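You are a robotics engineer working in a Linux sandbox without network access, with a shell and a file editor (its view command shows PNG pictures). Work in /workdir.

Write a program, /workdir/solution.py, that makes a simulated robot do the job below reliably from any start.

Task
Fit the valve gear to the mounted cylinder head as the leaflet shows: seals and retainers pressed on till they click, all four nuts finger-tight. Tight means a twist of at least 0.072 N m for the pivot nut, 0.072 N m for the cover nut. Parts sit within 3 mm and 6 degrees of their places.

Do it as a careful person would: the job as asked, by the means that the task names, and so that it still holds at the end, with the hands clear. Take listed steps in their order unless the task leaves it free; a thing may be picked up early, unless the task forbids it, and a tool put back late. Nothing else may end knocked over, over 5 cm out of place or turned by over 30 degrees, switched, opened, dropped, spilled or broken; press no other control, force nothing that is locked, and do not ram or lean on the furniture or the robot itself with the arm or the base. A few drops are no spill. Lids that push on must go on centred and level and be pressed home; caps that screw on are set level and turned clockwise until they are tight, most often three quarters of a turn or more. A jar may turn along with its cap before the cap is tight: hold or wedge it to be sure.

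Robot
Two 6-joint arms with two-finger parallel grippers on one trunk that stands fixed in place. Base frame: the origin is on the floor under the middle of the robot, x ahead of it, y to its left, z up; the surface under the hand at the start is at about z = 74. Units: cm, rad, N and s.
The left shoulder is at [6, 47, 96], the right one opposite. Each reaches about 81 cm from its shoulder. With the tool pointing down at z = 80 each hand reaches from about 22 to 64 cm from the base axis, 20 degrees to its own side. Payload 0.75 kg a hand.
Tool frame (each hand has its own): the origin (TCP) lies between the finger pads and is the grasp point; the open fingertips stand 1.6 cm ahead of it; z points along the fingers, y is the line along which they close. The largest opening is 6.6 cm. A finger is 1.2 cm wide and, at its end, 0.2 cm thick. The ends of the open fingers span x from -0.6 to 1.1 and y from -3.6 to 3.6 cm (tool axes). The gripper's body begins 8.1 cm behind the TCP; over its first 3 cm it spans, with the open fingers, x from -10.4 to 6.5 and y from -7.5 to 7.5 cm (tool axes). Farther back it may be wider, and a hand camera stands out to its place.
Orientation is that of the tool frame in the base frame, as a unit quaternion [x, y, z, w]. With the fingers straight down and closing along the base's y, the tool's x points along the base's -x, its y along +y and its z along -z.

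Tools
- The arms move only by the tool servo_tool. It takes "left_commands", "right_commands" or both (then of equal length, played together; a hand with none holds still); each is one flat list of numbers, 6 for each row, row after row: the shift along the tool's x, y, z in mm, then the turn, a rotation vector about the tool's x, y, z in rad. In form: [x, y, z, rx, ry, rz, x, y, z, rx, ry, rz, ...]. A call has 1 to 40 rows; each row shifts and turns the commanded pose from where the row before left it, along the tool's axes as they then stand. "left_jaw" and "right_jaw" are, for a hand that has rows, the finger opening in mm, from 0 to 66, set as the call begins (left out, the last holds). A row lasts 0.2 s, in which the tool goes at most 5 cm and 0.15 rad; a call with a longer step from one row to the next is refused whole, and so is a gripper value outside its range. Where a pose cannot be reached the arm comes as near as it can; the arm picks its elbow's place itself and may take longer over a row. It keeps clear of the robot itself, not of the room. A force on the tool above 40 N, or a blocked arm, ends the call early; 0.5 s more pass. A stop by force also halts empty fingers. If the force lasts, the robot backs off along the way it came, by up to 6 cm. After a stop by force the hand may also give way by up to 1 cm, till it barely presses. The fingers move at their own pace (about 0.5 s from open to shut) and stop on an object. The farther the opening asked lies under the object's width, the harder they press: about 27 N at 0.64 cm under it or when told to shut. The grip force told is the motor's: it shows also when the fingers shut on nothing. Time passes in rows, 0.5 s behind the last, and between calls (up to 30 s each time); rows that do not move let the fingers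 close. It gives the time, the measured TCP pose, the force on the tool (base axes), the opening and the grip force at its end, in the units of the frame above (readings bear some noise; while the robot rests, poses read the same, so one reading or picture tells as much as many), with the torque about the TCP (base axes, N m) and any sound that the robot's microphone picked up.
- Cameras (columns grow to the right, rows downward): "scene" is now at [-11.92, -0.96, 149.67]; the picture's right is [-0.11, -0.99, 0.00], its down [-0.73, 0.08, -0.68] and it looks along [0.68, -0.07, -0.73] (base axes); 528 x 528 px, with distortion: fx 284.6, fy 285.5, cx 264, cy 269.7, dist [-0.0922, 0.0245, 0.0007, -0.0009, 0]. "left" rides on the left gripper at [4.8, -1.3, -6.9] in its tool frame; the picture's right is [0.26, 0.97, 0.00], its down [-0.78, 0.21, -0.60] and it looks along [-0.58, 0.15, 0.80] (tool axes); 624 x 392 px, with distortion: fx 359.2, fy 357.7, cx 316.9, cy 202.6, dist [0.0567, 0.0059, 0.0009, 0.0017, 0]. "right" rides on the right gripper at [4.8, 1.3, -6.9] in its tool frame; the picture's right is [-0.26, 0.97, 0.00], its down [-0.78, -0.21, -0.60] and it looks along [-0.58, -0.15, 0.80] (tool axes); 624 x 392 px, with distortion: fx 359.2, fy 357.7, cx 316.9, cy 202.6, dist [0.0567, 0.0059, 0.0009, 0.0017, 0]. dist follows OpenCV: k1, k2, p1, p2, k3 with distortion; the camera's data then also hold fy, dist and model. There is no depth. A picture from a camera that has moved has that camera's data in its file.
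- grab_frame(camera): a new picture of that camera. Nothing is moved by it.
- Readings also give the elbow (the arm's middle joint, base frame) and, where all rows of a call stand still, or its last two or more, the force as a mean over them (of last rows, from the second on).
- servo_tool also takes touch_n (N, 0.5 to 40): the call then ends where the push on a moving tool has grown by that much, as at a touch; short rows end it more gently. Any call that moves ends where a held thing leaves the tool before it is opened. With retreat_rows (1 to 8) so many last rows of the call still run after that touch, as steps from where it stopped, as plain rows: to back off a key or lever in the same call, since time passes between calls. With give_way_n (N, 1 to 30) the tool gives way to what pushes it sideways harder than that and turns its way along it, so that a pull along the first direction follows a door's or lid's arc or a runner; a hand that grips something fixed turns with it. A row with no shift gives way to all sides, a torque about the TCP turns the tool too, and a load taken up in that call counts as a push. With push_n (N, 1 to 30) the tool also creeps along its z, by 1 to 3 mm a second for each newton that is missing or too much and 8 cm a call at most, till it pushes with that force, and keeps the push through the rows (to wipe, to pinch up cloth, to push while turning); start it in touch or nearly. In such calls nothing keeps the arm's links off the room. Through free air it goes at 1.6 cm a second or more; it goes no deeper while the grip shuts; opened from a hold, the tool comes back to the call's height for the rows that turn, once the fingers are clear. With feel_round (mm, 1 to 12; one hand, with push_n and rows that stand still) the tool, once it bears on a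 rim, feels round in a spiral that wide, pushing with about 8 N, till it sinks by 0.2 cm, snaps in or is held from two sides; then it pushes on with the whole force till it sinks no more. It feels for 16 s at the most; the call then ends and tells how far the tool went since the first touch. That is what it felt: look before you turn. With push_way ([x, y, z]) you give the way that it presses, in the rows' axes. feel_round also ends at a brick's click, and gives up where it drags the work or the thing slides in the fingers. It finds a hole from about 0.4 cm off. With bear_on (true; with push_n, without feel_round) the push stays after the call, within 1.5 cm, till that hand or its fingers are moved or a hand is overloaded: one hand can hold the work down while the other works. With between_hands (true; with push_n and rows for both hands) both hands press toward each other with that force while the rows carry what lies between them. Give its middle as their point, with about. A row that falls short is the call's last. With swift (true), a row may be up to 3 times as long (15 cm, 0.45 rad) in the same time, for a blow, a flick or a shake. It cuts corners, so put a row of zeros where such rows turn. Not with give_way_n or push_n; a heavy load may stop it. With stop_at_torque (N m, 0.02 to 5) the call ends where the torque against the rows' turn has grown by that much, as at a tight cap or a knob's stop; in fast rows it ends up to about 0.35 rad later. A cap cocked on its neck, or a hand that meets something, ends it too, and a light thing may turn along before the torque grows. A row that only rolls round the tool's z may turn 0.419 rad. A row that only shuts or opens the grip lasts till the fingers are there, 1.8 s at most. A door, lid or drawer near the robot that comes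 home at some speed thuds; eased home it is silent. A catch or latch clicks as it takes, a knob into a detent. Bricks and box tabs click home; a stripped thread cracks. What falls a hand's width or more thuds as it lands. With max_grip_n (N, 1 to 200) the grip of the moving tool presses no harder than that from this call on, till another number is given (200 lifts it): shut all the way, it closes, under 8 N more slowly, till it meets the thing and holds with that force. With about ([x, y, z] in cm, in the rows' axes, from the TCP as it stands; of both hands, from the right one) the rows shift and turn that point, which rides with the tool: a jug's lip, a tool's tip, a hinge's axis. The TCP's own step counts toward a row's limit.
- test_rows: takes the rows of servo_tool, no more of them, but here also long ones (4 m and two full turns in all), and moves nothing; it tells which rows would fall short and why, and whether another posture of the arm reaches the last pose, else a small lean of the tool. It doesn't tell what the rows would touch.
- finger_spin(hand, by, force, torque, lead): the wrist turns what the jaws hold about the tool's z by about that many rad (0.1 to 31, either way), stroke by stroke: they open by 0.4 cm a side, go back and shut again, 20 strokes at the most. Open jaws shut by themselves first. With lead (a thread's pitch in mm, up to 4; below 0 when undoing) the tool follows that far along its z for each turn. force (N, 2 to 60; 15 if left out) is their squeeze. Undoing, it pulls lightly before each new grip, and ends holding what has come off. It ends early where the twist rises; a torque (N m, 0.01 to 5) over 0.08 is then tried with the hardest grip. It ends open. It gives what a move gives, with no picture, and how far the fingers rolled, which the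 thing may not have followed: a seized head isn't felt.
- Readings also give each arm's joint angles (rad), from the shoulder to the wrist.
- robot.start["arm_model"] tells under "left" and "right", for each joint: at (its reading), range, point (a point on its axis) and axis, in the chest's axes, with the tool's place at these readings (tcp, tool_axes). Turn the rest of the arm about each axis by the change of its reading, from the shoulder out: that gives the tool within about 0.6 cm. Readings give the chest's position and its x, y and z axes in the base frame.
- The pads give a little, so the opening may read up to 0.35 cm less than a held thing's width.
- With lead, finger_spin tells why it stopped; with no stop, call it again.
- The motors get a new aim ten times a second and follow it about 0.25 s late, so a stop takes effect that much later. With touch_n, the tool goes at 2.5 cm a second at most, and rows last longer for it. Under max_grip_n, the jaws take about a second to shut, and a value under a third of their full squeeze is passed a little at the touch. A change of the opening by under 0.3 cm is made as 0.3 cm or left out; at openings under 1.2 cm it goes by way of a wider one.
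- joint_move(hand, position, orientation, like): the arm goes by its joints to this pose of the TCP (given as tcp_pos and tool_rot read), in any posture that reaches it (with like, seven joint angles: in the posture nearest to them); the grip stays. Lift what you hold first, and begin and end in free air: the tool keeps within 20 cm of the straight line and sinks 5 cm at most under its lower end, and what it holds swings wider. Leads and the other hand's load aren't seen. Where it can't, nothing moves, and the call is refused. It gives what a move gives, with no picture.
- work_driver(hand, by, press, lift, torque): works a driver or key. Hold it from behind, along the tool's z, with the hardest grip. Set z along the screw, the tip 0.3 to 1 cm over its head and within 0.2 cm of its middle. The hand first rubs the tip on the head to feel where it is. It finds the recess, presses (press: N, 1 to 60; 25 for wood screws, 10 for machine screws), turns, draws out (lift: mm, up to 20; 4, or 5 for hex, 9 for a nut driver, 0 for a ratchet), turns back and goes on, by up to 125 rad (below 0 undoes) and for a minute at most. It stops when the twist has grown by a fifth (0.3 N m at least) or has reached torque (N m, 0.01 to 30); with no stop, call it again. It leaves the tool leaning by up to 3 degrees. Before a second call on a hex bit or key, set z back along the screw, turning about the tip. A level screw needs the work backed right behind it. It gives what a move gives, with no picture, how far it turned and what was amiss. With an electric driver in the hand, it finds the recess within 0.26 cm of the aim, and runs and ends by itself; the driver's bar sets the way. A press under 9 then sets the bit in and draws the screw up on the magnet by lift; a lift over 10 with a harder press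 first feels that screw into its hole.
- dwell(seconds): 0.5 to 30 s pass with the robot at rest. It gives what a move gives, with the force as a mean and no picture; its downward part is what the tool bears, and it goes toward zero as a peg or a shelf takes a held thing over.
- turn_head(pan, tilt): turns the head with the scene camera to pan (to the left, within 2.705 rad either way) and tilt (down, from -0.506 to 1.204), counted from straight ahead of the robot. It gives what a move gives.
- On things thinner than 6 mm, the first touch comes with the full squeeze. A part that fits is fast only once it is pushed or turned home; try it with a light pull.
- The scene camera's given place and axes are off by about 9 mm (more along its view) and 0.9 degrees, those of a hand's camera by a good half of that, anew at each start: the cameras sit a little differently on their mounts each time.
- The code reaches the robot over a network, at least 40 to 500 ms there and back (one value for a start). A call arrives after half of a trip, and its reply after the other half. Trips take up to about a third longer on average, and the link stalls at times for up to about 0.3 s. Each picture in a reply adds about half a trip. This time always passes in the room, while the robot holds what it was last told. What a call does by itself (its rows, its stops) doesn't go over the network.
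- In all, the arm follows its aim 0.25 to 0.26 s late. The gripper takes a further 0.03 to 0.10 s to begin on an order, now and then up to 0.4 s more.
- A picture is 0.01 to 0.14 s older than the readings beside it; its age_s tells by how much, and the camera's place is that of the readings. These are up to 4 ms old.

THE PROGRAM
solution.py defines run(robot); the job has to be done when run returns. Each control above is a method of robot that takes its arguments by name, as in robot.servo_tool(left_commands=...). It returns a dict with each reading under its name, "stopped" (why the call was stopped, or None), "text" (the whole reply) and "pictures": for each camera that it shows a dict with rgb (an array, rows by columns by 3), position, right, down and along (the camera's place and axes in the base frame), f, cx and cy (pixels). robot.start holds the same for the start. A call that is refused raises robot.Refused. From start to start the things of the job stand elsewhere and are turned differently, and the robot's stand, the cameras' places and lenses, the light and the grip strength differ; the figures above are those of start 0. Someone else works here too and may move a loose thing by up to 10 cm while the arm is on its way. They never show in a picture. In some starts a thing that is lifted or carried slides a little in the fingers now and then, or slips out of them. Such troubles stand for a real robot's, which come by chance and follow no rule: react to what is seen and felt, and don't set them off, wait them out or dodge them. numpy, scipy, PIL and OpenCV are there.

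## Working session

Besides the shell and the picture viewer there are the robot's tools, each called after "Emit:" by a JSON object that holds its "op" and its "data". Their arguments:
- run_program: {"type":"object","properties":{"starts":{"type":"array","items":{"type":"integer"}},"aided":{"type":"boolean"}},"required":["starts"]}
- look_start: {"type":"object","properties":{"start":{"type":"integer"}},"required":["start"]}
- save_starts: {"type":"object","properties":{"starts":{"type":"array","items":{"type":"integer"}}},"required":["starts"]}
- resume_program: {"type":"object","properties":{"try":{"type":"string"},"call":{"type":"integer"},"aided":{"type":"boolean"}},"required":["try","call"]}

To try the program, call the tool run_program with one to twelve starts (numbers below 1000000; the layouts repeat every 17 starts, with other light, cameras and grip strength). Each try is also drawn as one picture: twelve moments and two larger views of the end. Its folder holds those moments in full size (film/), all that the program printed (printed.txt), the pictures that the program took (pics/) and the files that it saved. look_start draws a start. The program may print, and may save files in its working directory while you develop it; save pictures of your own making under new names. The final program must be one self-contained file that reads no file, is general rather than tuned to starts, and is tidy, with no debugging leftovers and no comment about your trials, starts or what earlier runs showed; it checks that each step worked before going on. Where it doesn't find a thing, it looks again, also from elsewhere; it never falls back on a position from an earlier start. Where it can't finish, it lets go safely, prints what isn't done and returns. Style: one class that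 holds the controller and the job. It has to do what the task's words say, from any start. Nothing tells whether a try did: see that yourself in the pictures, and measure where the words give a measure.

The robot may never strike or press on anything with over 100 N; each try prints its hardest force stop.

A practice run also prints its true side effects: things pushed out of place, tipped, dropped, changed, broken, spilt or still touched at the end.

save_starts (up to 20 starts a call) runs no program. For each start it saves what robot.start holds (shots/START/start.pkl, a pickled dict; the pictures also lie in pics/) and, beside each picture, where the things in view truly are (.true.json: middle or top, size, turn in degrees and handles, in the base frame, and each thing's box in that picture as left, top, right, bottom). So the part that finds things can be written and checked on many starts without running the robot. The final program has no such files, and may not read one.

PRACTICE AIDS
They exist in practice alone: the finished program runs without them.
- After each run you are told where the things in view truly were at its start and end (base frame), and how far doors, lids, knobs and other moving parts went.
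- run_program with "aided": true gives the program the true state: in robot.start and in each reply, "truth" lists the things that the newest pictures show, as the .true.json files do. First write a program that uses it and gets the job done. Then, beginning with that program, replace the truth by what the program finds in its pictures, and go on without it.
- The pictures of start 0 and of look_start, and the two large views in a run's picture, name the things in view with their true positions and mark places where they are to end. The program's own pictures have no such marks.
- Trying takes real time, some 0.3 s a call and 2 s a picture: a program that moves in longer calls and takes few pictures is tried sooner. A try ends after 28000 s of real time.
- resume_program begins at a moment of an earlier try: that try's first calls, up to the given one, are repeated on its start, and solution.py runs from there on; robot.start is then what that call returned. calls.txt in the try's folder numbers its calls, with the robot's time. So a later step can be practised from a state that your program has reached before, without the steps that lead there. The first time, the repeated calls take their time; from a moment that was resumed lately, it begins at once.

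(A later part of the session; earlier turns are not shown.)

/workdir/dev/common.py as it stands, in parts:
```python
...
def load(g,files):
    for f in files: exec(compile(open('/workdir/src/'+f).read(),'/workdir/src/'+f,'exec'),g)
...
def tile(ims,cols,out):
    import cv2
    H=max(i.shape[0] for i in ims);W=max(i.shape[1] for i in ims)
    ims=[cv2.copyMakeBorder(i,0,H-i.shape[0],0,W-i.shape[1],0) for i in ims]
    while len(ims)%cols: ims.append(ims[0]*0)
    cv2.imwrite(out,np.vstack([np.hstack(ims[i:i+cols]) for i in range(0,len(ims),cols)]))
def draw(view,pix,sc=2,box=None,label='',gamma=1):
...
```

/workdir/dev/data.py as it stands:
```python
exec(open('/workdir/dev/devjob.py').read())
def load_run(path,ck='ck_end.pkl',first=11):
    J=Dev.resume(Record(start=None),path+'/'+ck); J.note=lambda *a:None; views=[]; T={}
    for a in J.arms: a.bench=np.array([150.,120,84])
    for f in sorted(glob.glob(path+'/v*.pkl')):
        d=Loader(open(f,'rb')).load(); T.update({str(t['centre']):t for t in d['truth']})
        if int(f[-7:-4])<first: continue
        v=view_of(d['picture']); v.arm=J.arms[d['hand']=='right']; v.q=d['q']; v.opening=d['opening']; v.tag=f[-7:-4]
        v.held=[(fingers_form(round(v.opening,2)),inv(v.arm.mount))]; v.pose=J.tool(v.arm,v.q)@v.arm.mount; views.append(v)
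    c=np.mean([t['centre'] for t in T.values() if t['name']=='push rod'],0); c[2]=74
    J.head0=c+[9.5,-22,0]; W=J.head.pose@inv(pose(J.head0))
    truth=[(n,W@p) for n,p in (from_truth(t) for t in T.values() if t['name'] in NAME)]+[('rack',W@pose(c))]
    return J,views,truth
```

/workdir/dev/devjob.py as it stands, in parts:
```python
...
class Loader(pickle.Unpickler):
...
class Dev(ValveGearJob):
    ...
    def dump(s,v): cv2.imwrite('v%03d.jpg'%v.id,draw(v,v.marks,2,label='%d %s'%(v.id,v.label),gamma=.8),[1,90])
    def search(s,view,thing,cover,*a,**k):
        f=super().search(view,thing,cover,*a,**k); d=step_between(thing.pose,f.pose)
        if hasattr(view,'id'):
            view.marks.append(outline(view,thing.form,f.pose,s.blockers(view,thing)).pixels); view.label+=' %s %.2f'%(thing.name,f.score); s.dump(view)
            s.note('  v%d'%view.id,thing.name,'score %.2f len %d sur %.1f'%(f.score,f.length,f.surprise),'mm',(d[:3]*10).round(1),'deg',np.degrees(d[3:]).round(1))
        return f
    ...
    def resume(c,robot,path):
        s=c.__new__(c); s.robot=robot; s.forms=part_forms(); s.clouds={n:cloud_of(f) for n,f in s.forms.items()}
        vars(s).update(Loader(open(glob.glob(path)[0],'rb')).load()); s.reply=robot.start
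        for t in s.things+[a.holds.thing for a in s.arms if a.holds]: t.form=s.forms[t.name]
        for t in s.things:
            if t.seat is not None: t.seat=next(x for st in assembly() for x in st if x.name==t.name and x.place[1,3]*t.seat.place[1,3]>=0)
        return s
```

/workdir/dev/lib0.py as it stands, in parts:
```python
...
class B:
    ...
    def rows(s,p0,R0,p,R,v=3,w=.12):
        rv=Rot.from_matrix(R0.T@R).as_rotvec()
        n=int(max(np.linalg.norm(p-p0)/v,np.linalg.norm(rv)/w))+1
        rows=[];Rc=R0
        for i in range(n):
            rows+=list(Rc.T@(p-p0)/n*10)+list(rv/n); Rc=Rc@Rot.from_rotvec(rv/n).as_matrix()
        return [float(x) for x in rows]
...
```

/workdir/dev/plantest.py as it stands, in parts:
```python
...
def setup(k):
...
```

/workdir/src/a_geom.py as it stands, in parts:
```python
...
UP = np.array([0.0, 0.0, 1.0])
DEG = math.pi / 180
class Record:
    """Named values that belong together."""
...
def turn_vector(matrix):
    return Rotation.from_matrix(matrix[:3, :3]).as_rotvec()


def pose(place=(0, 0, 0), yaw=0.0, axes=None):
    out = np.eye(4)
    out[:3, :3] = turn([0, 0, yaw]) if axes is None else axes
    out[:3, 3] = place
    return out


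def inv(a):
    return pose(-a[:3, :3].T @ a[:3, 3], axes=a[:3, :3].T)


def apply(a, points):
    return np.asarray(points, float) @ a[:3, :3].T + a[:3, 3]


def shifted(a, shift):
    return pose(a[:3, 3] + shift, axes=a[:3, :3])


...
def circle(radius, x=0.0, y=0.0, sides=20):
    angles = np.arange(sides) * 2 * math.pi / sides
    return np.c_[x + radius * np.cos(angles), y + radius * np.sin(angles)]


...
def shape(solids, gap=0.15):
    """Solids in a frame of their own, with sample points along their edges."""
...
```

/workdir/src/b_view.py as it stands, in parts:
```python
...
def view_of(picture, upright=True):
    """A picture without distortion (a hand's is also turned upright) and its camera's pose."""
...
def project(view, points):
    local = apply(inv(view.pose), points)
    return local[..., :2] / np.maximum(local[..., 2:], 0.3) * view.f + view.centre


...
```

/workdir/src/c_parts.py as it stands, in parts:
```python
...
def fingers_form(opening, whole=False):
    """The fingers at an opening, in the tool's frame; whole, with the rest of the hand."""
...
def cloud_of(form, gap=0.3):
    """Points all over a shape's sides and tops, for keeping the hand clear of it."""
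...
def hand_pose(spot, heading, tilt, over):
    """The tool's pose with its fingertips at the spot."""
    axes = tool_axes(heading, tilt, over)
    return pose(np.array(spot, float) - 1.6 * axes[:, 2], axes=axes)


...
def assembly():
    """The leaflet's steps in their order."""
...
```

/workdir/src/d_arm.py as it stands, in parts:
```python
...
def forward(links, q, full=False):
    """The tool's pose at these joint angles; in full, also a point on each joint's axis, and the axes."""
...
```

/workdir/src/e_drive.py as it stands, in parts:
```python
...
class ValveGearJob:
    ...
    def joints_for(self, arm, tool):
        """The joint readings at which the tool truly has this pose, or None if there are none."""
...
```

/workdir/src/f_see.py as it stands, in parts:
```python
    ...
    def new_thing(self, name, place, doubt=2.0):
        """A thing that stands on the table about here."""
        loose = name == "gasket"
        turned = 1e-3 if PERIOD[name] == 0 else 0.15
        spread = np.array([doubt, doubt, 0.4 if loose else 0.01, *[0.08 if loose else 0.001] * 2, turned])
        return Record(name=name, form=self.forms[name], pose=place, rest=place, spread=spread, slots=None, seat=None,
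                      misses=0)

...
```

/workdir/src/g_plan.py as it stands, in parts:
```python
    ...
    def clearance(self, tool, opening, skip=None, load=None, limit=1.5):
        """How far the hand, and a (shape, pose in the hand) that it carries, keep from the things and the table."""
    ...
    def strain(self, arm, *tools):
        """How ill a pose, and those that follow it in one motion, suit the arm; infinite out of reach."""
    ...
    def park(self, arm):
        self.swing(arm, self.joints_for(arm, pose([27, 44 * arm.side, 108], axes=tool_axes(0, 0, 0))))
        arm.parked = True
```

Emit:
{"op": "resume_program", "data": {"try": "016_start12", "call": 56, "aided": true}}

```text
start 12: the program ran to its end; ended at 201 s after 17 calls; force stops 0; side effects: none; picture: runs/017_start12/film.png
truly, at the start (base frame, cm): valve spring middle [44.8, 32.6, 75.5], turned 176.0 degrees; push rod middle [35.5, 26.0, 79.8], turned -90.0 degrees; rocker arm middle [27.3, -19.2, 74.5], turned -78.0 degrees; valve spring middle [33.4, -5.1, 75.5], turned 73.0 degrees; push rod middle [35.5, 22.0, 79.8], turned -90.0 degrees; rocker arm middle [32.6, 9.6, 74.5], turned 161.0 degrees; guide plate middle [39.5, -31.6, 74.8], turned 19.0 degrees; cork gasket middle [48.1, -18.7, 74.9], turned -94.0 degrees; rocker cover middle [53.1, 17.1, 77.5], turned 85.0 degrees; stem seal middle [43.4, 26.2, 74.4], turned 132.0 degrees; stem seal middle [34.1, -20.9, 74.4], turned 147.0 degrees; spring retainer middle [27.1, -11.9, 74.4], turned 138.0 degrees; spring retainer middle [33.9, 1.9, 74.4], turned -38.0 degrees; pivot nut middle [25.5, 27.3, 74.6], turned -61.0 degrees; pivot nut middle [27.5, 16.5, 74.6], turned 156.0 degrees; cover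 nut middle [43.8, 19.6, 74.5], turned 121.0 degrees
truly, at the end (base frame, cm): valve spring middle [44.8, 32.6, 75.5], turned 176.0 degrees; push rod middle [35.5, 26.0, 79.8], turned -90.0 degrees; rocker arm middle [27.3, -19.2, 74.5], turned -78.0 degrees; valve spring middle [33.4, -5.1, 75.5], turned 73.0 degrees; push rod middle [35.5, 22.0, 79.8], turned -90.0 degrees; rocker arm middle [32.6, 9.6, 74.5], turned 161.0 degrees; guide plate middle [39.5, -31.6, 74.8], turned 19.0 degrees; cork gasket middle [48.1, -18.7, 74.9], turned -94.0 degrees; rocker cover middle [53.1, 17.1, 77.5], turned 85.0 degrees; stem seal middle [34.1, -20.9, 74.4], turned 147.0 degrees; spring retainer middle [27.1, -11.9, 74.4], turned 138.0 degrees; spring retainer middle [33.9, 1.9, 74.4], turned -38.0 degrees; pivot nut middle [25.5, 27.3, 74.6], turned -61.0 degrees; pivot nut middle [27.5, 16.5, 74.6], turned 156.0 degrees; valve gear leaflet middle [74.0, 6.0, 87.3], turned -95.0 degrees
```

```bash
cd /workdir; cat > dev/gv2.py <<'E'
exec(open('/workdir/dev/devjob.py').read())
R='runs/017_start12/'; ims=[]
for i,T,w in pickle.load(open(R+'out.pkl','rb')):
    d=Loader(open(R+'v%03d.pkl'%i,'rb')).load(); v=view_of(d['picture']); v.pose=d['pose']
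    F=fingers_form(round(w,1),True)
    pix=[project(v,apply(T,shape([b],.25).points)) for b in F.solids[6:]]+[project(v,apply(T,shape(F.solids[:6],.3).points))]
    ims.append(draw(v,pix,1.6,box=(90,0,540,392),gamma=.55,label=str(i)))
tile(ims[:6],3,'dev/a.png')
E
python3 dev/gv2.py
```

```text
(no output)
```

View /workdir/dev/a.png

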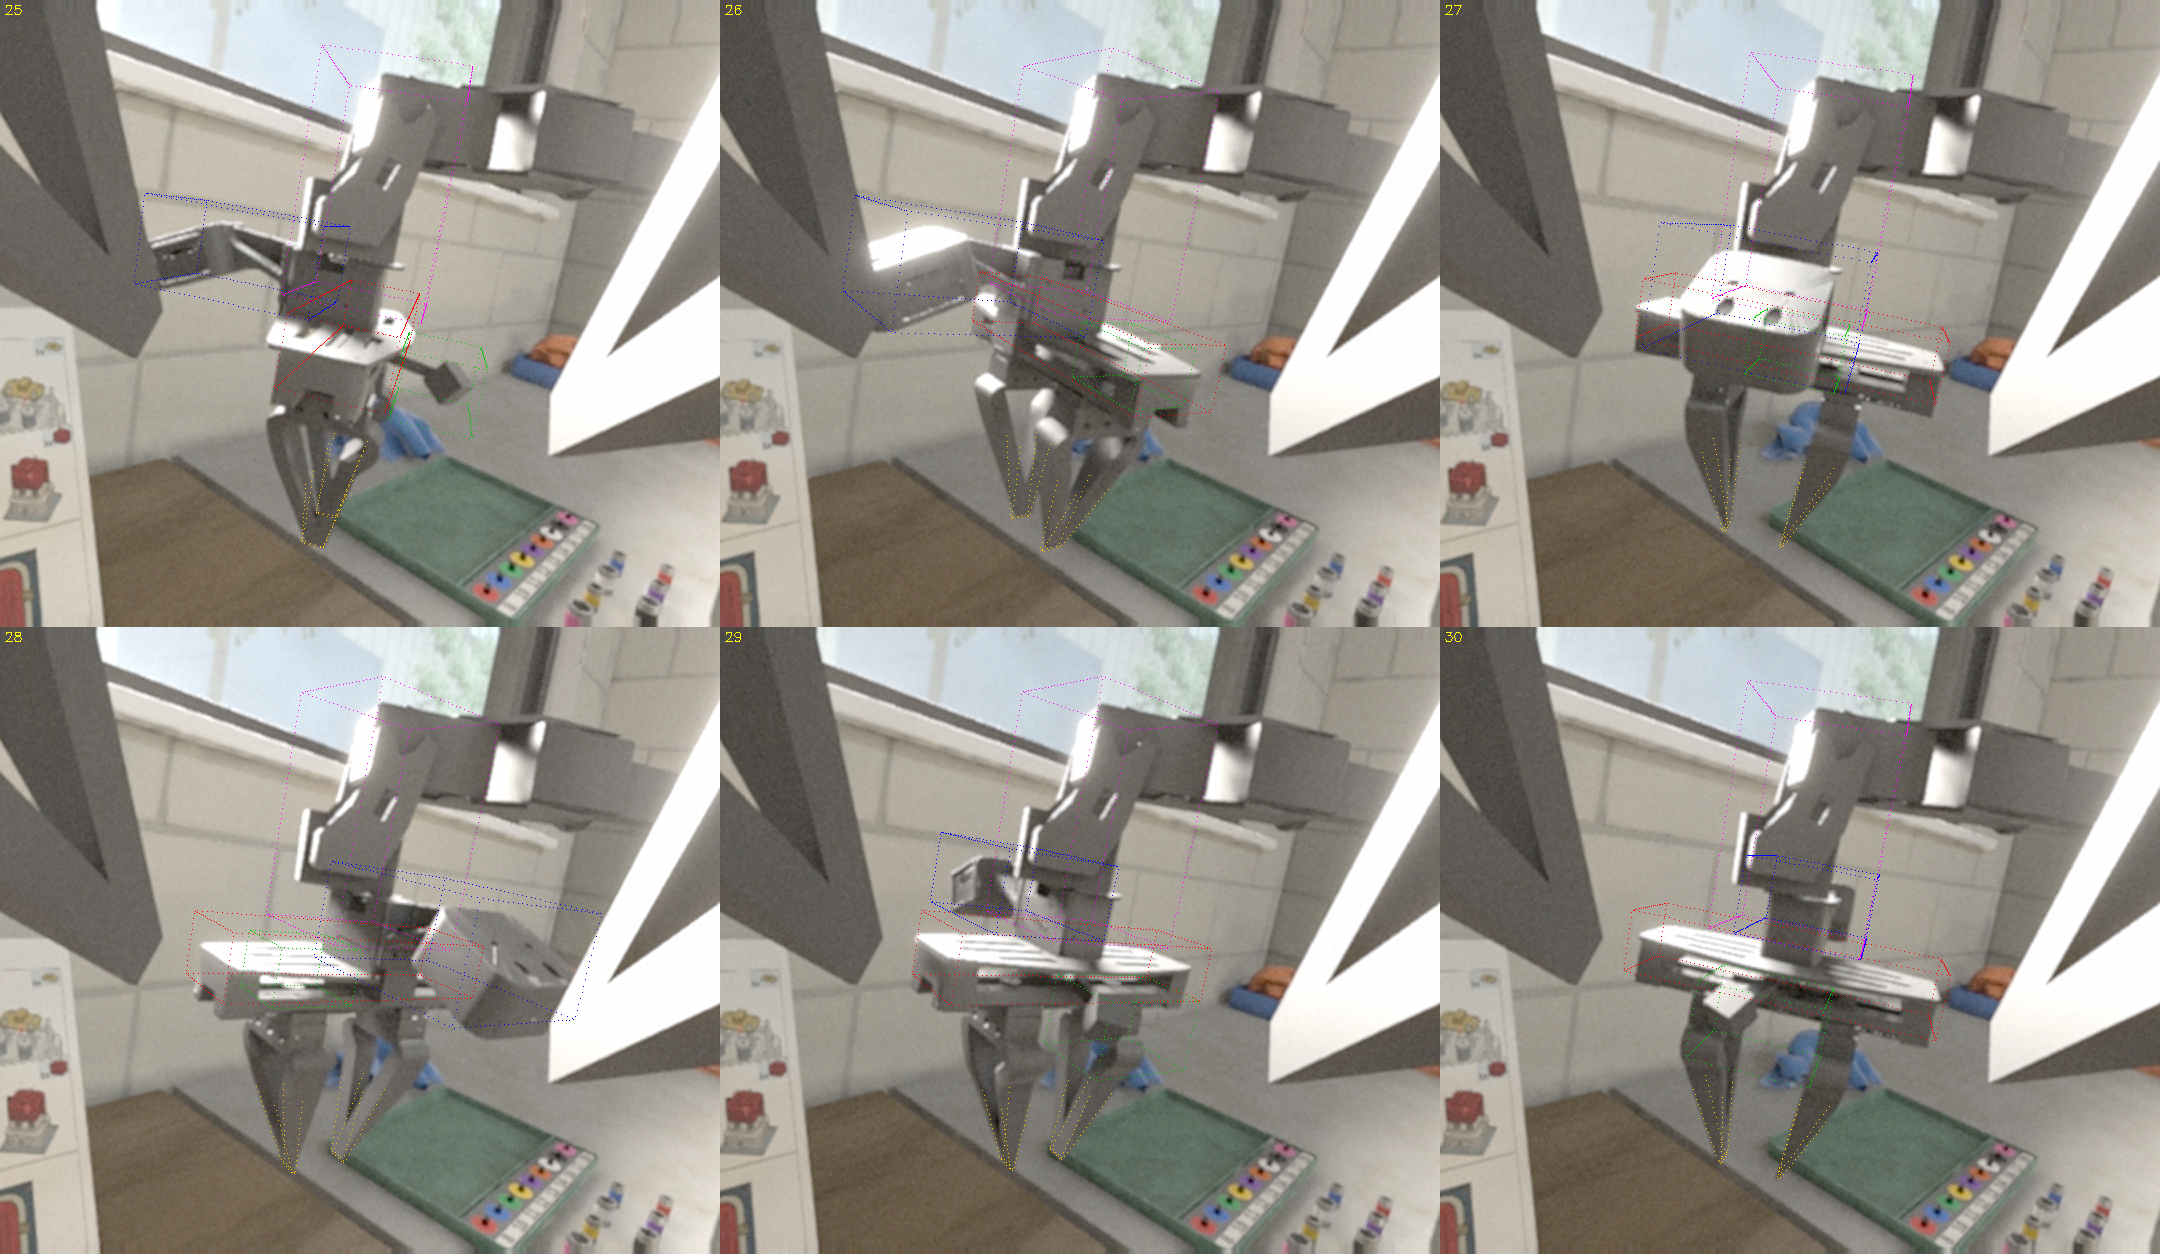

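```bash
cd /workdir; cat > dev/plandbg3.py <<'E'
src=open('/workdir/dev/plantest.py').read().split("if __name__")[0]; exec(src)
for k in map(int,sys.argv[1:]):
    J=setup(k); spots=[x for st in assembly() for x in st]
    for s in spots[:6]:
        t=J.new_thing(s.name,J.head.pose@s.place); t.seat=s; J.things.append(t)
    spot=spots[6]; end=J.head.pose@spot.place; rows=[]
    for arm in J.arms:
      for (x,way,w),tilt,over,z,lean in itertools.product([(2.2,0,1.34),(2.6,0,1.34),(1.6,0,1.34),(1.6,90,2.33),(1.6,-90,2.33)],np.arange(10,61,5)*DEG,(0,1),(.8,1.1),(0,)):
        hold=Record(place=hand_pose([x,0,z],way*DEG,tilt,over),width=w)
        if J.strain(arm,end@hold.place,shifted(end,6*UP)@hold.place)==math.inf: continue
        lo=99
        for zz in np.arange(15,9.5,-.1):
            if J.clearance(shifted(end,(zz-9.3)*UP)@hold.place,w+.4,None,limit=.6)<.14: break
            lo=zz
        rows.append((round(lo,1),arm.name[0],x,way,round(tilt/DEG),over,z))
    print(k,J.head.pose[:2,3],sorted(rows)[:14])
E
OMP_NUM_THREADS=1 python3 dev/plandbg3.py 2 9 3 10 0
```

```text
2 [55.  2.] [(np.float64(11.3), 'l', 2.6, 0, 40, 1, 1.1), (np.float64(11.6), 'l', 2.6, 0, 40, 1, 0.8), (np.float64(11.6), 'l', 2.6, 0, 45, 1, 1.1), (np.float64(11.7), 'l', 2.2, 0, 40, 1, 1.1), (np.float64(11.9), 'l', 2.6, 0, 45, 1, 0.8), (np.float64(11.9), 'l', 2.6, 0, 50, 1, 1.1), (np.float64(12.0), 'l', 1.6, -90, 45, 1, 1.1), (np.float64(12.0), 'l', 2.2, 0, 40, 1, 0.8), (np.float64(12.0), 'l', 2.2, 0, 45, 1, 1.1), (np.float64(12.0), 'l', 2.6, 0, 40, 0, 1.1), (np.float64(12.1), 'l', 1.6, 0, 40, 1, 1.1), (np.float64(12.2), 'l', 1.6, 0, 45, 1, 1.1), (np.float64(12.2), 'l', 2.2, 0, 40, 0, 1.1), (np.float64(12.2), 'l', 2.2, 0, 50, 1, 1.1)]
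9 [55. -3.] [(np.float64(11.3), 'r', 2.6, 0, 40, 1, 1.1), (np.float64(11.5), 'r', 2.2, 0, 35, 1, 1.1), (np.float64(11.6), 'r', 2.6, 0, 40, 1, 0.8), (np.float64(11.6), 'r', 2.6, 0, 45, 1, 1.1), (np.float64(11.7), 'r', 2.2, 0, 40, 1, 1.1), (np.float64(11.8), 'r', 2.2, 0, 35, 1, 0.8), (np.float64(11.9), 'r', 2.6, 0, 45, 1, 0.8), (np.float64(11.9), 'r', 2.6, 0, 50, 1, 1.1), (np.float64(12.0), 'r', 1.6, 0, 35, 1, 1.1), (np.float64(12.0), 'r', 1.6, 90, 45, 1, 1.1), (np.float64(12.0), 'r', 2.2, 0, 35, 0, 1.1), (np.float64(12.0), 'r', 2.2, 0, 40, 1, 0.8), (np.float64(12.0), 'r', 2.2, 0, 45, 1, 1.1), (np.float64(12.0), 'r', 2.6, 0, 40, 0, 1.1)]
3 [55.  7.] [(np.float64(10.4), 'l', 2.6, 0, 30, 1, 1.1), (np.float64(10.6), 'l', 2.2, 0, 25, 1, 1.1), (np.float64(10.7), 'l', 2.6, 0, 30, 1, 0.8), (np.float64(10.9), 'l', 2.2, 0, 25, 1, 0.8), (np.float64(10.9), 'l', 2.6, 0, 35, 1, 1.1), (np.float64(11.1), 'l', 2.2, 0, 30, 1, 1.1), (np.float64(11.2), 'l', 2.6, 0, 35, 1, 0.8), (np.float64(11.3), 'l', 2.6, 0, 40, 1, 1.1), (np.float64(11.4), 'l', 1.6, -90, 30, 1, 0.8), (np.float64(11.4), 'l', 2.2, 0, 30, 1, 0.8), (np.float64(11.4), 'l', 2.6, 0, 30, 0, 1.1), (np.float64(11.5), 'l', 1.6, -90, 35, 1, 1.1), (np.float64(11.5), 'l', 2.2, 0, 25, 0, 1.1), (np.float64(11.5), 'l', 2.2, 0, 35, 1, 1.1)]
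10 [55. -8.] [(np.float64(9.8), 'r', 2.6, 0, 25, 1, 1.1), (np.float64(10.1), 'r', 2.6, 0, 25, 1, 0.8), (np.float64(10.4), 'r', 2.6, 0, 30, 1, 1.1), (np.float64(10.6), 'r', 2.2, 0, 25, 1, 1.1), (np.float64(10.7), 'r', 2.6, 0, 30, 1, 0.8), (np.float64(10.9), 'r', 2.2, 0, 25, 1, 0.8), (np.float64(10.9), 'r', 2.6, 0, 35, 1, 1.1), (np.float64(11.0), 'r', 2.6, 0, 25, 0, 1.1), (np.float64(11.1), 'r', 1.6, 90, 30, 1, 1.1), (np.float64(11.1), 'r', 2.2, 0, 30, 1, 1.1), (np.float64(11.2), 'r', 2.6, 0, 35, 1, 0.8), (np.float64(11.3), 'r', 2.6, 0, 25, 0, 0.8), (np.float64(11.3), 'r', 2.6, 0, 40, 1, 1.1), (np.float64(11.4), 'r', 1.6, 90, 30, 1, 0.8)]
0 [45. -3.] [(np.float64(9.6), 'r', 1.6, 90, 10, 1, 0.8), (np.float64(9.6), 'r', 1.6, 90, 10, 1, 1.1), (np.float64(9.6), 'r', 1.6, 90, 15, 1, 0.8), (np.float64(9.6), 'r', 1.6, 90, 15, 1, 1.1), (np.float64(9.6), 'r', 2.2, 0, 10, 1, 0.8), (np.float64(9.6), 'r', 2.2, 0, 10, 1, 1.1), (np.float64(9.6), 'r', 2.2, 0, 15, 1, 0.8), (np.float64(9.6), 'r', 2.2, 0, 15, 1, 1.1), (np.float64(9.6), 'r', 2.6, 0, 15, 1, 0.8), (np.float64(9.6), 'r', 2.6, 0, 15, 1, 1.1), (np.float64(9.6), 'r', 2.6, 0, 20, 1, 0.8), (np.float64(9.6), 'r', 2.6, 0, 20, 1, 1.1), (np.float64(9.8), 'r', 2.6, 0, 25, 1, 1.1), (np.float64(9.9), 'r', 1.6, 90, 20, 1, 1.1)]
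```

```bash
cd /workdir; grep -h '!!' runs/014_start*/printed.txt runs/015*/log.txt runs/015*/printed.txt runs/016*/log.txt | cut -d' ' -f3- | sed 's/[0-9.-]\+/N/g' | sort | uniq -c | sort -rn | head -12 | cut -c1-420; tail -12 runs/014_start8/printed.txt | cut -c1-300; grep -h "TRUE\|stroke\|pulled\|turned" runs/015*/log.txt runs/015*/printed.txt | head -40 | cut -c1-170; grep -h "gripped" runs/014*/printed.txt runs/015*/*.txt | cut -d' ' -f3- | sort | uniq -c | awk '{printf "%s; ", $0}' | tr -s ' '
```

```text
     11   !! servo_tool ['heard: snap']
      2   !! servo_tool ['stopped in row N (right hand): the held thing left the tool; the commanded pose is now the measured one']
      2   !! servo_tool ['stopped in row N (left hand): the held thing left the tool; the commanded pose is now the measured one']
      1   !! servo_tool ['stopped in row N (left hand): the force on the tool passed its limit at N N (the readings are from after the stop); the commanded pose is now the measured one']
      1   !! servo_tool ['heard: snap', 'stopped in row N (right hand): the force on the tool passed its limit at N N (the readings are from after the stop); the commanded pose is now the measured one']
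      1   !! servo_tool ["right hand out of reach, approached as far as the arm can: row N (row N: the arm would meet the robot's body; short by N cm and N rad)"]
100 #42   v17 seal score 0.91 len 47 sur 0.9 mm [-0.3 -0.3  0.4] deg [1.7 1.9 0.5]
105 #46 gripped seal 1.15 33.1
111 #48   !! servo_tool ['stopped in row 12 (right hand): the held thing left the tool; the commanded pose is now the measured one']
111 #48 TROUBLE le "solution.py", line 26, in run
    else: J.put_on(arm,spot,plan.end)
          ~~~~~~~~^^^^^^^^^^^^^^^^^^^
  File "job", line 749, in put_on
  File "job", line 741, in bring_over
  File "job", line 553, in travel
  File "job", line 587, in swing
<run_path>.Trouble: the arm was stopped on its way

766 #435   TRUE pivot nut [ 0.6  2.3 14.7] 130.0 1 [14.1 15.3]
771 #436     turned mm [-0.2 -1.1] z 13.67 deg [ -0.1  -0.3 -59.8] F [-7.  8.  0.] w 1.33
773 #437     pulled mm [-0.4 -1. ] z 13.69 deg [  0.1   0.3 -60.1] F [-8.  6. -6.] w 1.33
773 #438   TRUE pivot nut [ 0.5  2.2 14.4] 70.0 0 [13.8 15. ]
801 #451    stroke 0 [1.33 1.33 1.33] 13.8 [-11.4 -16.5  -0.5]
884 #481    stroke 6 [1.33 1.33 1.33] 13.55 [ -7.8 -11.9  -1.4]
960 #505    stroke 12 [1.33 1.33 1.33] 13.3 [ -8.9 -14.6  -0.1]
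1024 #526    stroke 17 [1.33 1.33 1.52] 13.1 [ -9.1 -13.1   0.3]
1027 #529   TRUE pivot nut [ 0.5  2.2 13.7] 113.0 0 [13.1 14.3]
1107 #566   TRUE pivot nut [ 0.5 -2.2 14.4] -120.0 0 [13.8 15. ]
1107 #566   TRUE pivot nut [ 0.5  2.2 13.7] 113.0 0 [13.1 14.3]
1111 #567     turned mm [ 0.2 -0.4] z 13.66 deg [ -0.4  -0.2 -59.9] F [-10. -13.   0.] w 1.33
1113 #568     pulled mm [-0.7 -0.9] z 14.04 deg [ -0.7   0.2 -60. ] F [ -2.  -3. -17.] w 1.29
1113 #569   TRUE pivot nut [ 0.5 -2.2 14.4] -179.0 0 [13.8 15. ]
1113 #569   TRUE pivot nut [ 0.5  2.2 13.7] 113.0 0 [13.1 14.3]
1141 #581   TRUE pivot nut [ 0.5 -2.2 14.4] -179.0 0 [13.8 15. ]
1141 #581   TRUE pivot nut [ 0.5  2.2 13.7] 113.0 0 [13.1 14.3]
1146 #582     turned mm [ 1.6 -2.1] z 14.28 deg [  0.3  -0.2 -59.9] F [ -8. -12.   6.] w 0.0
1148 #583     pulled mm [-1.8 -1. ] z 14.57 deg [ -0.3   0.  -60.2] F [-7. -9. -2.] w 0.0
1148 #584   TRUE pivot nut [ 0.5 -2.2 14.4] 147.0 0 [13.8 15. ]
1148 #584   TRUE pivot nut [ 0.5  2.2 13.7] 113.0 0 [13.1 14.3]
1169 #596    stroke 0 [1.52 1.52] 13.8 [ 4.5  5.5 -0.9]
1173 #599   TRUE pivot nut [ 0.5 -2.2 14.4] 135.0 0 [13.8 15. ]
1173 #599   TRUE pivot nut [ 0.5  2.2 13.7] 113.0 0 [13.1 14.3]
1208 #619   TRUE cork gasket [ 0.1  0.  16. ] -90.0 6 [15.4 16.6]
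1222 #626   TRUE cork gasket [ 0.1  0.  10.6] -90.0 7 [ 9.7 11.4]
1226 #629   TRUE cork gasket [0.1 0.1 9.5] -90.0 0 [9.4 9.6]
1263 #650   TRUE rocker cover [ 0.1  0.1 18.6] -90.0 1 [15.1 22.2]
1274 #656   TRUE rocker cover [ 0.1  0.  13.5] -90.0 0 [ 9.9 17. ]
1278 #659   TRUE rocker cover [ 0.1  0.  13.4] -90.0 2 [ 9.7 17.1]
1321 #674   TRUE cover nut [ 0.1  5.8 16.6] 169.0 1 [16.  17.1]
1325 #675     turned mm [1.7 0.2] z 15.82 deg [  0.4   0.2 -59.9] F [ 2. -3.  2.] w 1.21
1327 #676     pulled mm [1.  0.4] z 15.86 deg [  0.3   0.4 -60. ] F [  5.  -4. -16.] w 1.21
1327 #677   TRUE cover nut [ 0.1  5.7 16.3] 110.0 0 [15.8 16.8]
1350 #687    stroke 0 [1.25 1.25 1.25] 15.8 [-8.5  6.9 -0.2]
1430 #714    stroke 6 [1.25 1.25 1.25] 15.57 [-8.9  8.4 -0.2]
1512 #741    stroke 12 [1.25 1.25 1.25] 15.32 [-10.5   9.7  -0.3]
1583 #764    stroke 17 [1.25 1.25 1.36] 15.11 [-8.6  7.8  0.5]
1586 #767   TRUE cover nut [ 0.1  5.7 15.7] 1.0 0 [15.2 16.2]
1636 #792   TRUE cover nut [ 0.1 -5.7 16.3] 130.0 0 [15.8 16.8]
 1 gripped cover 2.15 26.7; 1 gripped cover nut 1.21 27.5; 1 gripped cover nut 1.25 27.1; 1 gripped gasket 0.0 0.0; 1 gripped gasket 0.0 0.2; 1 gripped gasket 0.0 15.0; 1 gripped gasket 0.0 16.4; 1 gripped gasket 0.0 17.6; 1 gripped gasket 0.02 0.1; 1 gripped gasket 0.62 5.1; 4 gripped pivot nut 0.0 23.2; 2 gripped pivot nut 0.0 23.3; 1 gripped pivot nut 0.0 23.5; 2 gripped pivot nut 0.0 23.6; 1 gripped pivot nut 0.0 23.7; 1 gripped pivot nut 1.23 33.3; 1 gripped pivot nut 1.32 32.6; 2 gripped pivot nut 1.33 26.8; 1 gripped pivot nut 1.33 27.0; 1 gripped pivot nut 1.33 27.3; 1 gripped pivot nut 1.33 29.0; 1 gripped plate 0.0 23.2; 1 gripped plate 0.0 23.4; 1 gripped plate 0.0 23.7; 2 gripped plate 0.0 23.8; 1 gripped plate 1.29 33.1; 1 gripped plate 1.3 30.0; 1 gripped plate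 1.33 26.9; 1 gripped plate 2.31 28.8; 1 gripped retainer 0.0 20.6; 1 gripped retainer 0.0 20.9; 1 gripped retainer 0.0 21.1; 2 gripped retainer 0.0 21.2; 1 gripped retainer 0.0 21.7; 3 gripped retainer 0.0 21.8; 1 gripped retainer 0.0 22.0; 1 gripped retainer 0.0 22.3; 2 gripped retainer 0.0 23.4; 2 gripped retainer 0.0 24.1; 1 gripped retainer 0.0 24.3; 1 gripped retainer 0.0 24.9; 1 gripped retainer 0.0 25.2; 1 gripped retainer 0.0 25.3; 1 gripped retainer 0.0 25.5; 1 gripped retainer 0.0 25.7; 1 gripped retainer 0.0 25.8; 1 gripped retainer 0.0 25.9; 2 gripped retainer 0.0 26.2; 1 gripped retainer 2.22 33.2; 1 gripped retainer 2.24 29.2; 1 gripped retainer 2.25 33.0; 1 gripped retainer 2.26 26.7; 1 gripped retainer 2.26 27.1; 1 gripped retainer 2.28 29.2; 1 gripped rocker 0.0 18.8; 1 gripped rocker 0.0 19.2; 1 gripped rocker 0.0 19.5; 1 gripped rocker 0.0 19.8; 1 gripped rocker 0.0 20.0; 1 gripped rocker 0.0 21.2; 1 gripped rocker 0.0 21.3; 1 gripped rocker 0.0 23.1; 1 gripped rocker 0.0 23.3; 1 gripped rocker 0.0 23.6; 1 gripped rocker 0.0 23.7; 1 gripped rocker 0.0 24.0; 1 gripped rocker 1.56 29.0; 1 gripped rocker 1.56 29.3; 1 gripped rocker 1.59 32.5; 1 gripped rocker 1.59 32.6; 1 gripped rocker 1.59 32.9; 1 gripped rocker 1.6 26.7; 1 gripped rocker 1.6 26.8; 1 gripped rod 0.42 32.9; 1 gripped rod 0.42 33.0; 1 gripped rod 0.44 28.8; 1 gripped rod 0.45 32.6; 1 gripped rod 0.47 26.9; 1 gripped rod 0.47 27.7; 1 gripped rod 0.47 30.3; 1 gripped rod 0.48 28.8; 1 gripped rod 0.48 33.2; 1 gripped rod 0.49 29.7; 1 gripped seal 0.0 23.1; 1 gripped seal 0.0 23.2; 2 gripped seal 0.0 23.4; 1 gripped seal 0.0 23.5; 2 gripped seal 0.0 23.6; 3 gripped seal 0.0 23.7; 1 gripped seal 0.0 23.8; 1 gripped seal 0.0 24.0; 1 gripped seal 0.0 25.3; 1 gripped seal 0.0 25.4; 1 gripped seal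 0.0 25.5; 5 gripped seal 0.0 25.6; 1 gripped seal 0.0 25.7; 1 gripped seal 0.0 25.8; 1 gripped seal 0.0 26.0; 1 gripped seal 0.0 26.2; 1 gripped seal 1.15 33.1; 1 gripped seal 1.16 28.5; 1 gripped seal 1.16 29.0; 1 gripped seal 1.17 26.9; 1 gripped seal 1.17 27.2; 1 gripped seal 1.17 32.9; 1 gripped seal 1.17 33.0; 1 gripped spring 0.0 21.0; 1 gripped spring 0.0 21.1; 2 gripped spring 0.0 21.4; 1 gripped spring 0.0 21.5; 1 gripped spring 0.0 21.6; 1 gripped spring 0.0 21.9; 1 gripped spring 0.0 23.1; 1 gripped spring 0.0 23.4; 1 gripped spring 0.0 23.5; 1 gripped spring 0.0 23.8; 2 gripped spring 0.0 25.9; 1 gripped spring 2.16 32.7; 1 gripped spring 2.18 26.8; 1 gripped spring 2.18 27.0; 1 gripped spring 2.18 28.5; 1 gripped spring 2.18 28.6; 1 gripped spring 2.19 32.6; 
```

```bash
cd /workdir; for s in 0 1 3 5 8 10; do echo "start $s: $(grep -c 'gripped.* 0.0 ' runs/014_start$s/printed.txt) empty of $(grep -c gripped runs/014_start$s/printed.txt)"; done; grep -n -B8 -m2 'gripped.* 0.0 ' runs/014_start3/printed.txt runs/014_start1/printed.txt | cut -c1-220 | head -50; grep -h "reach" runs/01[456]*/printed.txt runs/01[56]*/log.txt | cut -c1-250
```

```text
start 0: 0 empty of 12
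start 1: 61 empty of 65
start 3: 32 empty of 34
start 5: 1 empty of 13
start 8: 0 empty of 1
start 10: 0 empty of 14
runs/014_start3/printed.txt-8-61 #21   v7 head score 0.80 len 929 sur 1.0 mm [-1.9  2.1 -0.6] deg [0.2 0.  0.5]
runs/014_start3/printed.txt-9-61 #21   v8 head score 0.79 len 768 sur 2.0 mm [1.8 1.7 1.9] deg [0.4 0.4 0.3]
runs/014_start3/printed.txt-10-61 #21 right mount [ 4.6   1.12 -7.28] err [ 0.02  0.35 -0.54 -0.84  1.62  0.31  0.02 -0.01  0.03] [-0.    0.03 -0.    0.15 -0.01  0.04] head [-0.15 -0.13  0.  ] -0.61
runs/014_start3/printed.txt-11-61 #21 ['head', 'stand', 'spring', 'rod', 'rocker', 'spring', 'rod', 'rocker', 'plate', 'gasket', 'cover', 'seal', 'seal', 'retainer', 'retainer', 'pivot nut', 'pivot nut', 'cover nut', 'co
runs/014_start3/printed.txt-12-61 #21 CHECKPOINT 00 call 21
runs/014_start3/printed.txt-13-61 #21 PLAN seal [62.89 20.89] left t15 B c0.6 at[0. 0.] h-49>-21 
runs/014_start3/printed.txt-14-72 #24   v9 seal score 0.95 len 41 sur 1.2 mm [ 1.6 -1.8  3.1] deg [-2.9  4.3 -0. ]
runs/014_start3/printed.txt-15-75 #26   v10 seal score 0.89 len 48 sur 2.2 mm [1.1 1.5 2.4] deg [-0.4  3.5 -0.1]
runs/014_start3/printed.txt:16:84 #34 gripped seal 0.0 25.6
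runs/014_start3/printed.txt-17-88 #36 missed
runs/014_start3/printed.txt-18-88 #36 PLAN seal [63.07 20.73] left t15 B c0.6 at[0. 0.] h-49>-21 
runs/014_start3/printed.txt-19-89 #38   v11 seal score 0.95 len 41 sur 1.6 mm [-0.3 -0.7  1.8] deg [-2.3  4.3 -0.1]
runs/014_start3/printed.txt-20-91 #40   v12 seal score 0.91 len 49 sur 1.4 mm [0.7 0.5 2.1] deg [0.1 3.  0.2]
runs/014_start3/printed.txt:21:97 #44 gripped seal 0.0 26.2
--
runs/014_start1/printed.txt-8-59 #22   v7 head score 0.78 len 879 sur 1.2 mm [-1.4  2.8 -2.2] deg [0.1 0.3 1. ]
runs/014_start1/printed.txt-9-59 #22   v8 head score 0.81 len 536 sur 1.1 mm [0.5 1.  1.1] deg [-0.1  0.3  0.6]
runs/014_start1/printed.txt-10-59 #22 right mount [ 4.37  1.21 -6.77] err [ 2.29  0.79 -0.72 -6.26 -0.57  1.23 -0.01 -0.03  0.04] [-0.02  0.15 -0.06  0.12  0.    0.06] head [-0.22 -0.03  0.  ] 0.22
runs/014_start1/printed.txt-11-59 #22 ['head', 'stand', 'spring', 'rod', 'rocker', 'spring', 'rod', 'rocker', 'plate', 'gasket', 'cover', 'seal', 'seal', 'retainer', 'retainer', 'pivot nut', 'pivot nut', 'cover nut', 'co
runs/014_start1/printed.txt-12-59 #22 CHECKPOINT 00 call 22
runs/014_start1/printed.txt-13-59 #22 PLAN seal [43.26 51.15] left t15 B c0.5 at[0. 0.] h-167>160 
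runs/014_start1/printed.txt-14-69 #25   v9 seal score 0.94 len 41 sur 1.4 mm [ 6.7 -2.8  3. ] deg [ 5.2 -1.7 -0.4]
runs/014_start1/printed.txt-15-71 #27   v10 seal score 0.93 len 48 sur 1.1 mm [ 0.1 -0.6  3.1] deg [ 1.9  0.  -0.1]
runs/014_start1/printed.txt:16:76 #31 gripped seal 0.0 23.7
runs/014_start1/printed.txt-17-80 #33 missed
runs/014_start1/printed.txt-18-80 #33 PLAN seal [44.05 50.9 ] left t15 B c0.5 at[0. 0.] h-167>160 
runs/014_start1/printed.txt-19-82 #35   v11 seal score 0.94 len 43 sur 1.1 mm [-0.2 -0.4  3.1] deg [ 4.6  0.6 -0.2]
runs/014_start1/printed.txt-20-84 #37   v12 seal score 0.92 len 48 sur 0.8 mm [-0.2 -0.2  2. ] deg [ 2.  -0.3 -0.3]
runs/014_start1/printed.txt:21:88 #40 gripped seal 0.0 23.2
657 #368   !! servo_tool ["right hand out of reach, approached as far as the arm can: row 1 (row 1: the arm would meet the robot's body; short by 0.4 cm and 0.0 rad)"]
<run_path>.Trouble: a pose is out of reach
<run_path>.Trouble: a pose is out of reach
<run_path>.Trouble: a pose is out of reach
<run_path>.Trouble: a pose is out of reach
```

```bash
cd /workdir; grep -h "mount\|fingers" runs/014_start{1,3}/printed.txt | cut -c1-160; echo; grep -h "fingers" runs/016*/log.txt | cut -c1-160; cat dev/det3.py; grep -B6 -A2 "robot's body" runs/01[45]*/printed.txt | cut -c1-200
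```

```text
29 #12 left mount [ 3.93 -1.66 -7.36] err [ 0.08 -0.01  0.52 -0.82 -0.97  0.34  0.02  0.01 -0.03] [ 0.    0.   -0.42  0.03 -0.15  0.18] head [-0.53  0.36  0.  ]
59 #22 right mount [ 4.37  1.21 -6.77] err [ 2.29  0.79 -0.72 -6.26 -0.57  1.23 -0.01 -0.03  0.04] [-0.02  0.15 -0.06  0.12  0.    0.06] head [-0.22 -0.03  0.  
31 #12 left mount [ 4.06 -1.66 -7.22] err [ 0.2   0.3  -0.   -3.13 -1.51  0.44  0.01  0.01  0.07] [ 0.    0.   -0.29  0.02  0.    0.19] head [-0.52 -0.44  0.  ]
61 #21 right mount [ 4.6   1.12 -7.28] err [ 0.02  0.35 -0.54 -0.84  1.62  0.31  0.02 -0.01  0.03] [-0.    0.03 -0.    0.15 -0.01  0.04] head [-0.15 -0.13  0.  

31 #12 fingers [0.68 0.74 0.7  0.65] [-0.71 -0.52 -0.71 -0.71]
62 #22 fingers [0.73 0.7  0.64 0.7 ] [-0.3  -0.29 -0.31 -0.3 ]
32 #12 fingers [0.7  0.73 0.73 0.63] [-0.39 -0.32 -0.2  -0.37]
62 #21 fingers [0.7  0.77 0.75 0.68] [0.94 0.97 0.94 0.95]
35 #13 fingers [0.75 0.77 0.7  0.72] [-0.75 -0.73 -0.66 -0.75]
64 #22 fingers [0.73 0.75 0.69 0.74] [0.28 0.29 0.49 0.28]
36 #12 fingers [0.69 0.76 0.72 0.59] [-0.11 -0.08 -0.11 -0.12]
69 #21 fingers [0.71 0.69 0.73 0.73] [0.23 0.24 0.24 0.23]
32 #12 fingers [0.75 0.73 0.77 0.65] [0.35 0.36 0.35 0.35]
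62 #21 fingers [0.68 0.65 0.69 0.7 ] [-0.11 -0.01 -0.11 -0.11]
35 #12 fingers [0.74 0.7  0.71 0.68] [0.29 0.32 0.31 0.29]
66 #21 fingers [0.73 0.69 0.73 0.72] [-0.12 -0.14 -0.13 -0.13]
34 #12 fingers [0.62 0.71 0.69 0.67] [-0.87 -0.84 -0.87 -0.86]
64 #21 fingers [0.76 0.71 0.75 0.76] [0.29 0.29 0.3  0.29]
32 #12 fingers [0.71 0.78 0.75 0.71] [-0.33 -0.36 -0.33 -0.34]
61 #21 fingers [0.72 0.64 0.71 0.72] [-0.87 -0.89 -0.86 -0.87]
exec(open('/workdir/dev/data.py').read())
ims=[]
for a in sys.argv[1:]:
    path,tag=a.split(':'); J,views,truth=load_run('/workdir/runs/'+path); v=next(v for v in views if v.tag==tag)
    finds=J.detect_all(v,list(LOOKS))
    im=draw(v,[outline(v,J.forms[f.name],f.pose).pixels for f in finds if f.sure>.45],1,label=a)
    t=np.zeros_like(im); 
    for n,c in (('bench',(40,70,90)),('wood',(150,200,230)),('cork',(0,140,255)),('steel',(200,200,200)),('black',(120,0,120)),('brass',(0,255,255)),('red',(0,0,255)),('green',(0,255,0)),('blue',(255,0,0))): t[v.tints[n]&v.open]=c
    ims+=[cv2.resize(i,None,fx=.65,fy=.65,interpolation=cv2.INTER_AREA) for i in(im,t)]; print(a,v.arm.bench)
tile(ims,4,'/tmp/m.png')
runs/014_start0/printed.txt-641 #362   TRUE push rod [2.9 2.2 7. ] 66.0 0 [ 1.6 12.5]
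runs/014_start0/printed.txt-641 #362   TRUE push rod [ 2.9 -2.3  7. ] -50.0 0 [ 1.6 12.5]
runs/014_start0/printed.txt-641 #362 CHECKPOINT 09 call 362
runs/014_start0/printed.txt-641 #362 PLAN rocker [ 31.26 -10.48] right t15 B c1.3 at[0. 0.] h21>0 
runs/014_start0/printed.txt-651 #364   v85 rocker score 0.75 len 160 sur 1.0 mm [ 0.6  3.  -1.3] deg [ 0.8  0.3 -1. ]
runs/014_start0/printed.txt-654 #366   v86 rocker score 0.71 len 218 sur 1.9 mm [-0.2 -0.7 -0.8] deg [ 0.9 -0.9  0.3]
runs/014_start0/printed.txt:657 #368   !! servo_tool ["right hand out of reach, approached as far as the arm can: row 1 (row 1: the arm would meet the robot's body; short by 0.4 cm and 0.0 rad)"]
runs/014_start0/printed.txt-663 #373 gripped rocker 1.6 26.7
runs/014_start0/printed.txt-669 #376   v87 rocker score 0.68 len 222 sur 1.1 mm [ 0.6  0.1 -0.3] deg [ 0.2 -2.1  0.7]
```

```bash
cd /workdir; cat > dev/exp8.py <<'E'
exec(open('/workdir/dev/devjob.py').read())
def run(robot):
    J=Dev.resume(robot,'/workdir/runs/016_start12/ck_end.pkl'); L,R=J.arms
    for a in J.arms:
        if not a.parked: J.park(a)
    out=[]; rng=np.random.default_rng(1); n=0
    while n<700:
        arm=J.arms[n%2]
        tool=hand_pose([rng.uniform(16,38),rng.uniform(-15,42)*arm.side,rng.choice([75,75,82,95])],rng.uniform(-np.pi,np.pi),rng.uniform(0,45)*DEG,rng.integers(2))
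        if J.strain(arm,tool)==math.inf: continue
        q=J.joints_for(arm,tool); n+=1
        rows=[]; here=forward(arm.links,arm.aim); mid=J.joints_for(arm,shifted(tool,(100-tool[2,3])*UP))
        path=np.linspace(arm.aim,q,8)[1:] if mid is None else np.vstack([np.linspace(arm.aim,mid,8)[1:],np.linspace(mid,q,3)[1:]])
        for a in path:
            there=forward(arm.links,a); d=inv(here)@there; rows+=[*d[:3,3]*10,*turn_vector(d)]; here=there
        try: t=robot.test_rows(**{arm.name+'_commands':rows})['text']
        except Exception as e: t='ERR '+str(e)
        out.append((arm.name,q,forward(arm.links,q),len(path),t))
    pickle.dump(out,open('out.pkl','wb'))
E
cp dev/exp8.py solution.py
```

```text
(no output)
```

Emit:
{"op": "resume_program", "data": {"try": "016_start12", "call": 56}}

```text
start 12: the program ran to its end; ended at 270 s after 701 calls; force stops 0; side effects: none; picture: runs/018_start12/film.png
truly, at the start (base frame, cm): valve spring middle [44.8, 32.6, 75.5], turned 176.0 degrees; push rod middle [35.5, 26.0, 79.8], turned -90.0 degrees; rocker arm middle [27.3, -19.2, 74.5], turned -78.0 degrees; valve spring middle [33.4, -5.1, 75.5], turned 73.0 degrees; push rod middle [35.5, 22.0, 79.8], turned -90.0 degrees; rocker arm middle [32.6, 9.6, 74.5], turned 161.0 degrees; guide plate middle [39.5, -31.6, 74.8], turned 19.0 degrees; cork gasket middle [48.1, -18.7, 74.9], turned -94.0 degrees; rocker cover middle [53.1, 17.1, 77.5], turned 85.0 degrees; stem seal middle [43.4, 26.2, 74.4], turned 132.0 degrees; stem seal middle [34.1, -20.9, 74.4], turned 147.0 degrees; spring retainer middle [27.1, -11.9, 74.4], turned 138.0 degrees; spring retainer middle [33.9, 1.9, 74.4], turned -38.0 degrees; pivot nut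 middle [25.5, 27.3, 74.6], turned -61.0 degrees; pivot nut middle [27.5, 16.5, 74.6], turned 156.0 degrees; cover nut middle [43.8, 19.6, 74.5], turned 121.0 degrees
truly, at the end (base frame, cm): valve spring middle [44.8, 32.6, 75.5], turned 176.0 degrees; push rod middle [35.5, 26.0, 79.8], turned -90.0 degrees; rocker arm middle [27.3, -19.2, 74.5], turned -78.0 degrees; valve spring middle [33.4, -5.1, 75.5], turned 73.0 degrees; push rod middle [35.5, 22.0, 79.8], turned -90.0 degrees; rocker arm middle [32.6, 9.6, 74.5], turned 161.0 degrees; guide plate middle [39.5, -31.6, 74.8], turned 19.0 degrees; cork gasket middle [48.1, -18.7, 74.9], turned -94.0 degrees; rocker cover middle [53.1, 17.1, 77.5], turned 85.0 degrees; stem seal middle [34.1, -20.9, 74.4], turned 147.0 degrees; spring retainer middle [27.1, -11.9, 74.4], turned 138.0 degrees; spring retainer middle [33.9, 1.9, 74.4], turned -38.0 degrees; pivot nut middle [25.5, 27.3, 74.6], turned -61.0 degrees; pivot nut middle [27.5, 16.5, 74.6], turned 156.0 degrees; cover nut middle [43.8, 19.6, 74.5], turned 121.0 degrees; cover nut middle [35.5, 16.9, 74.5], turned -124.0 degrees
```

```bash
cd /workdir; python3 - <<'E'
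import pickle,re,collections,glob
o=pickle.load(open(sorted(glob.glob('runs/018*'))[0]+'/out.pkl','rb'))
c=collections.Counter(re.sub(r'[0-9.-]+','N',t)[:330] for *_,t in o)
for k,v in c.most_common(8): print(v,k)
E
```

```text
505 every row is in reach
68 right hand would fall short: row N (row N: the arm would meet the robot's body; short by N cm and N rad; no clear posture reaches the last pose from here)
57 left hand would fall short: row N (row N: the arm would meet the robot's body; short by N cm and N rad; no clear posture reaches the last pose from here)
36 right hand would fall short: row N (row N: the arm would meet the robot's body; short by N cm and N rad; no clear posture reaches the last pose from here; it does with the tool turned by [N, N, N] rad about the base axes)
32 left hand would fall short: row N (row N: the arm would meet the robot's body; short by N cm and N rad; no clear posture reaches the last pose from here; it does with the tool turned by [N, N, N] rad about the base axes)
1 right hand would fall short: row N (row N: the arm would meet the robot's body; short by N cm and N rad; another posture of the arm reaches the last pose)
1 left hand would fall short: row N (row N: the arm would meet the robot's body; short by N cm and N rad; another posture of the arm reaches the last pose)
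```

```bash
cd /workdir; cat > dev/body.py <<'E'
exec(open('/workdir/dev/devjob.py').read())
import re
o=pickle.load(open(sorted(glob.glob('runs/018*'))[0]+'/out.pkl','rb'))
F=fingers_form(6.6,True); C=cloud_of(F,.6)
rows=[]
for name,q,T,n,t in o:
    P=apply(T,C); bad='body' in t; last=bad and re.search(r'row (\d+)',t) and int(re.search(r'row (\d+)',t).group(1))
    m=re.search(r'short by ([0-9.]+)',t); i=P[:,0].argmin()
    rows.append((bad,float(m.group(1)) if m else 0,P[i,0],abs(P[i,1]),P[i,2],np.hypot(P[:,0],P[:,1]).min(),q[4],q[5],q[2],q[1],np.hypot(T[0,3],T[1,3]),T[2,3]))
A=np.array(rows,float); b=A[:,0]>0
im=np.full((560,1500,3),255,np.uint8)
for r in A:
    c=(0,0,255) if r[0] else (0,160,0)
    cv2.circle(im,(int(r[3]*9)+20,int(540-r[2]*14)),2+int(r[1]>1),c,-1)
    cv2.circle(im,(int((r[4]-70)*9)+520,int(540-r[2]*14)),2+int(r[1]>1),c,-1)
    cv2.circle(im,(int((r[7]+3.2)*70)+1020,int(540-r[6]*220)),2+int(r[1]>1),c,-1)
for x in range(0,36,5): cv2.putText(im,str(x),(0,540-x*14),0,.4,0)
for y in range(0,51,10): cv2.putText(im,str(y),(20+y*9,555),0,.4,0); cv2.putText(im,str(70+y),(520+y*9,555),0,.4,0)
cv2.imwrite('dev/a.png',im)
E
python3 dev/body.py
```

```text
(no output)
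```

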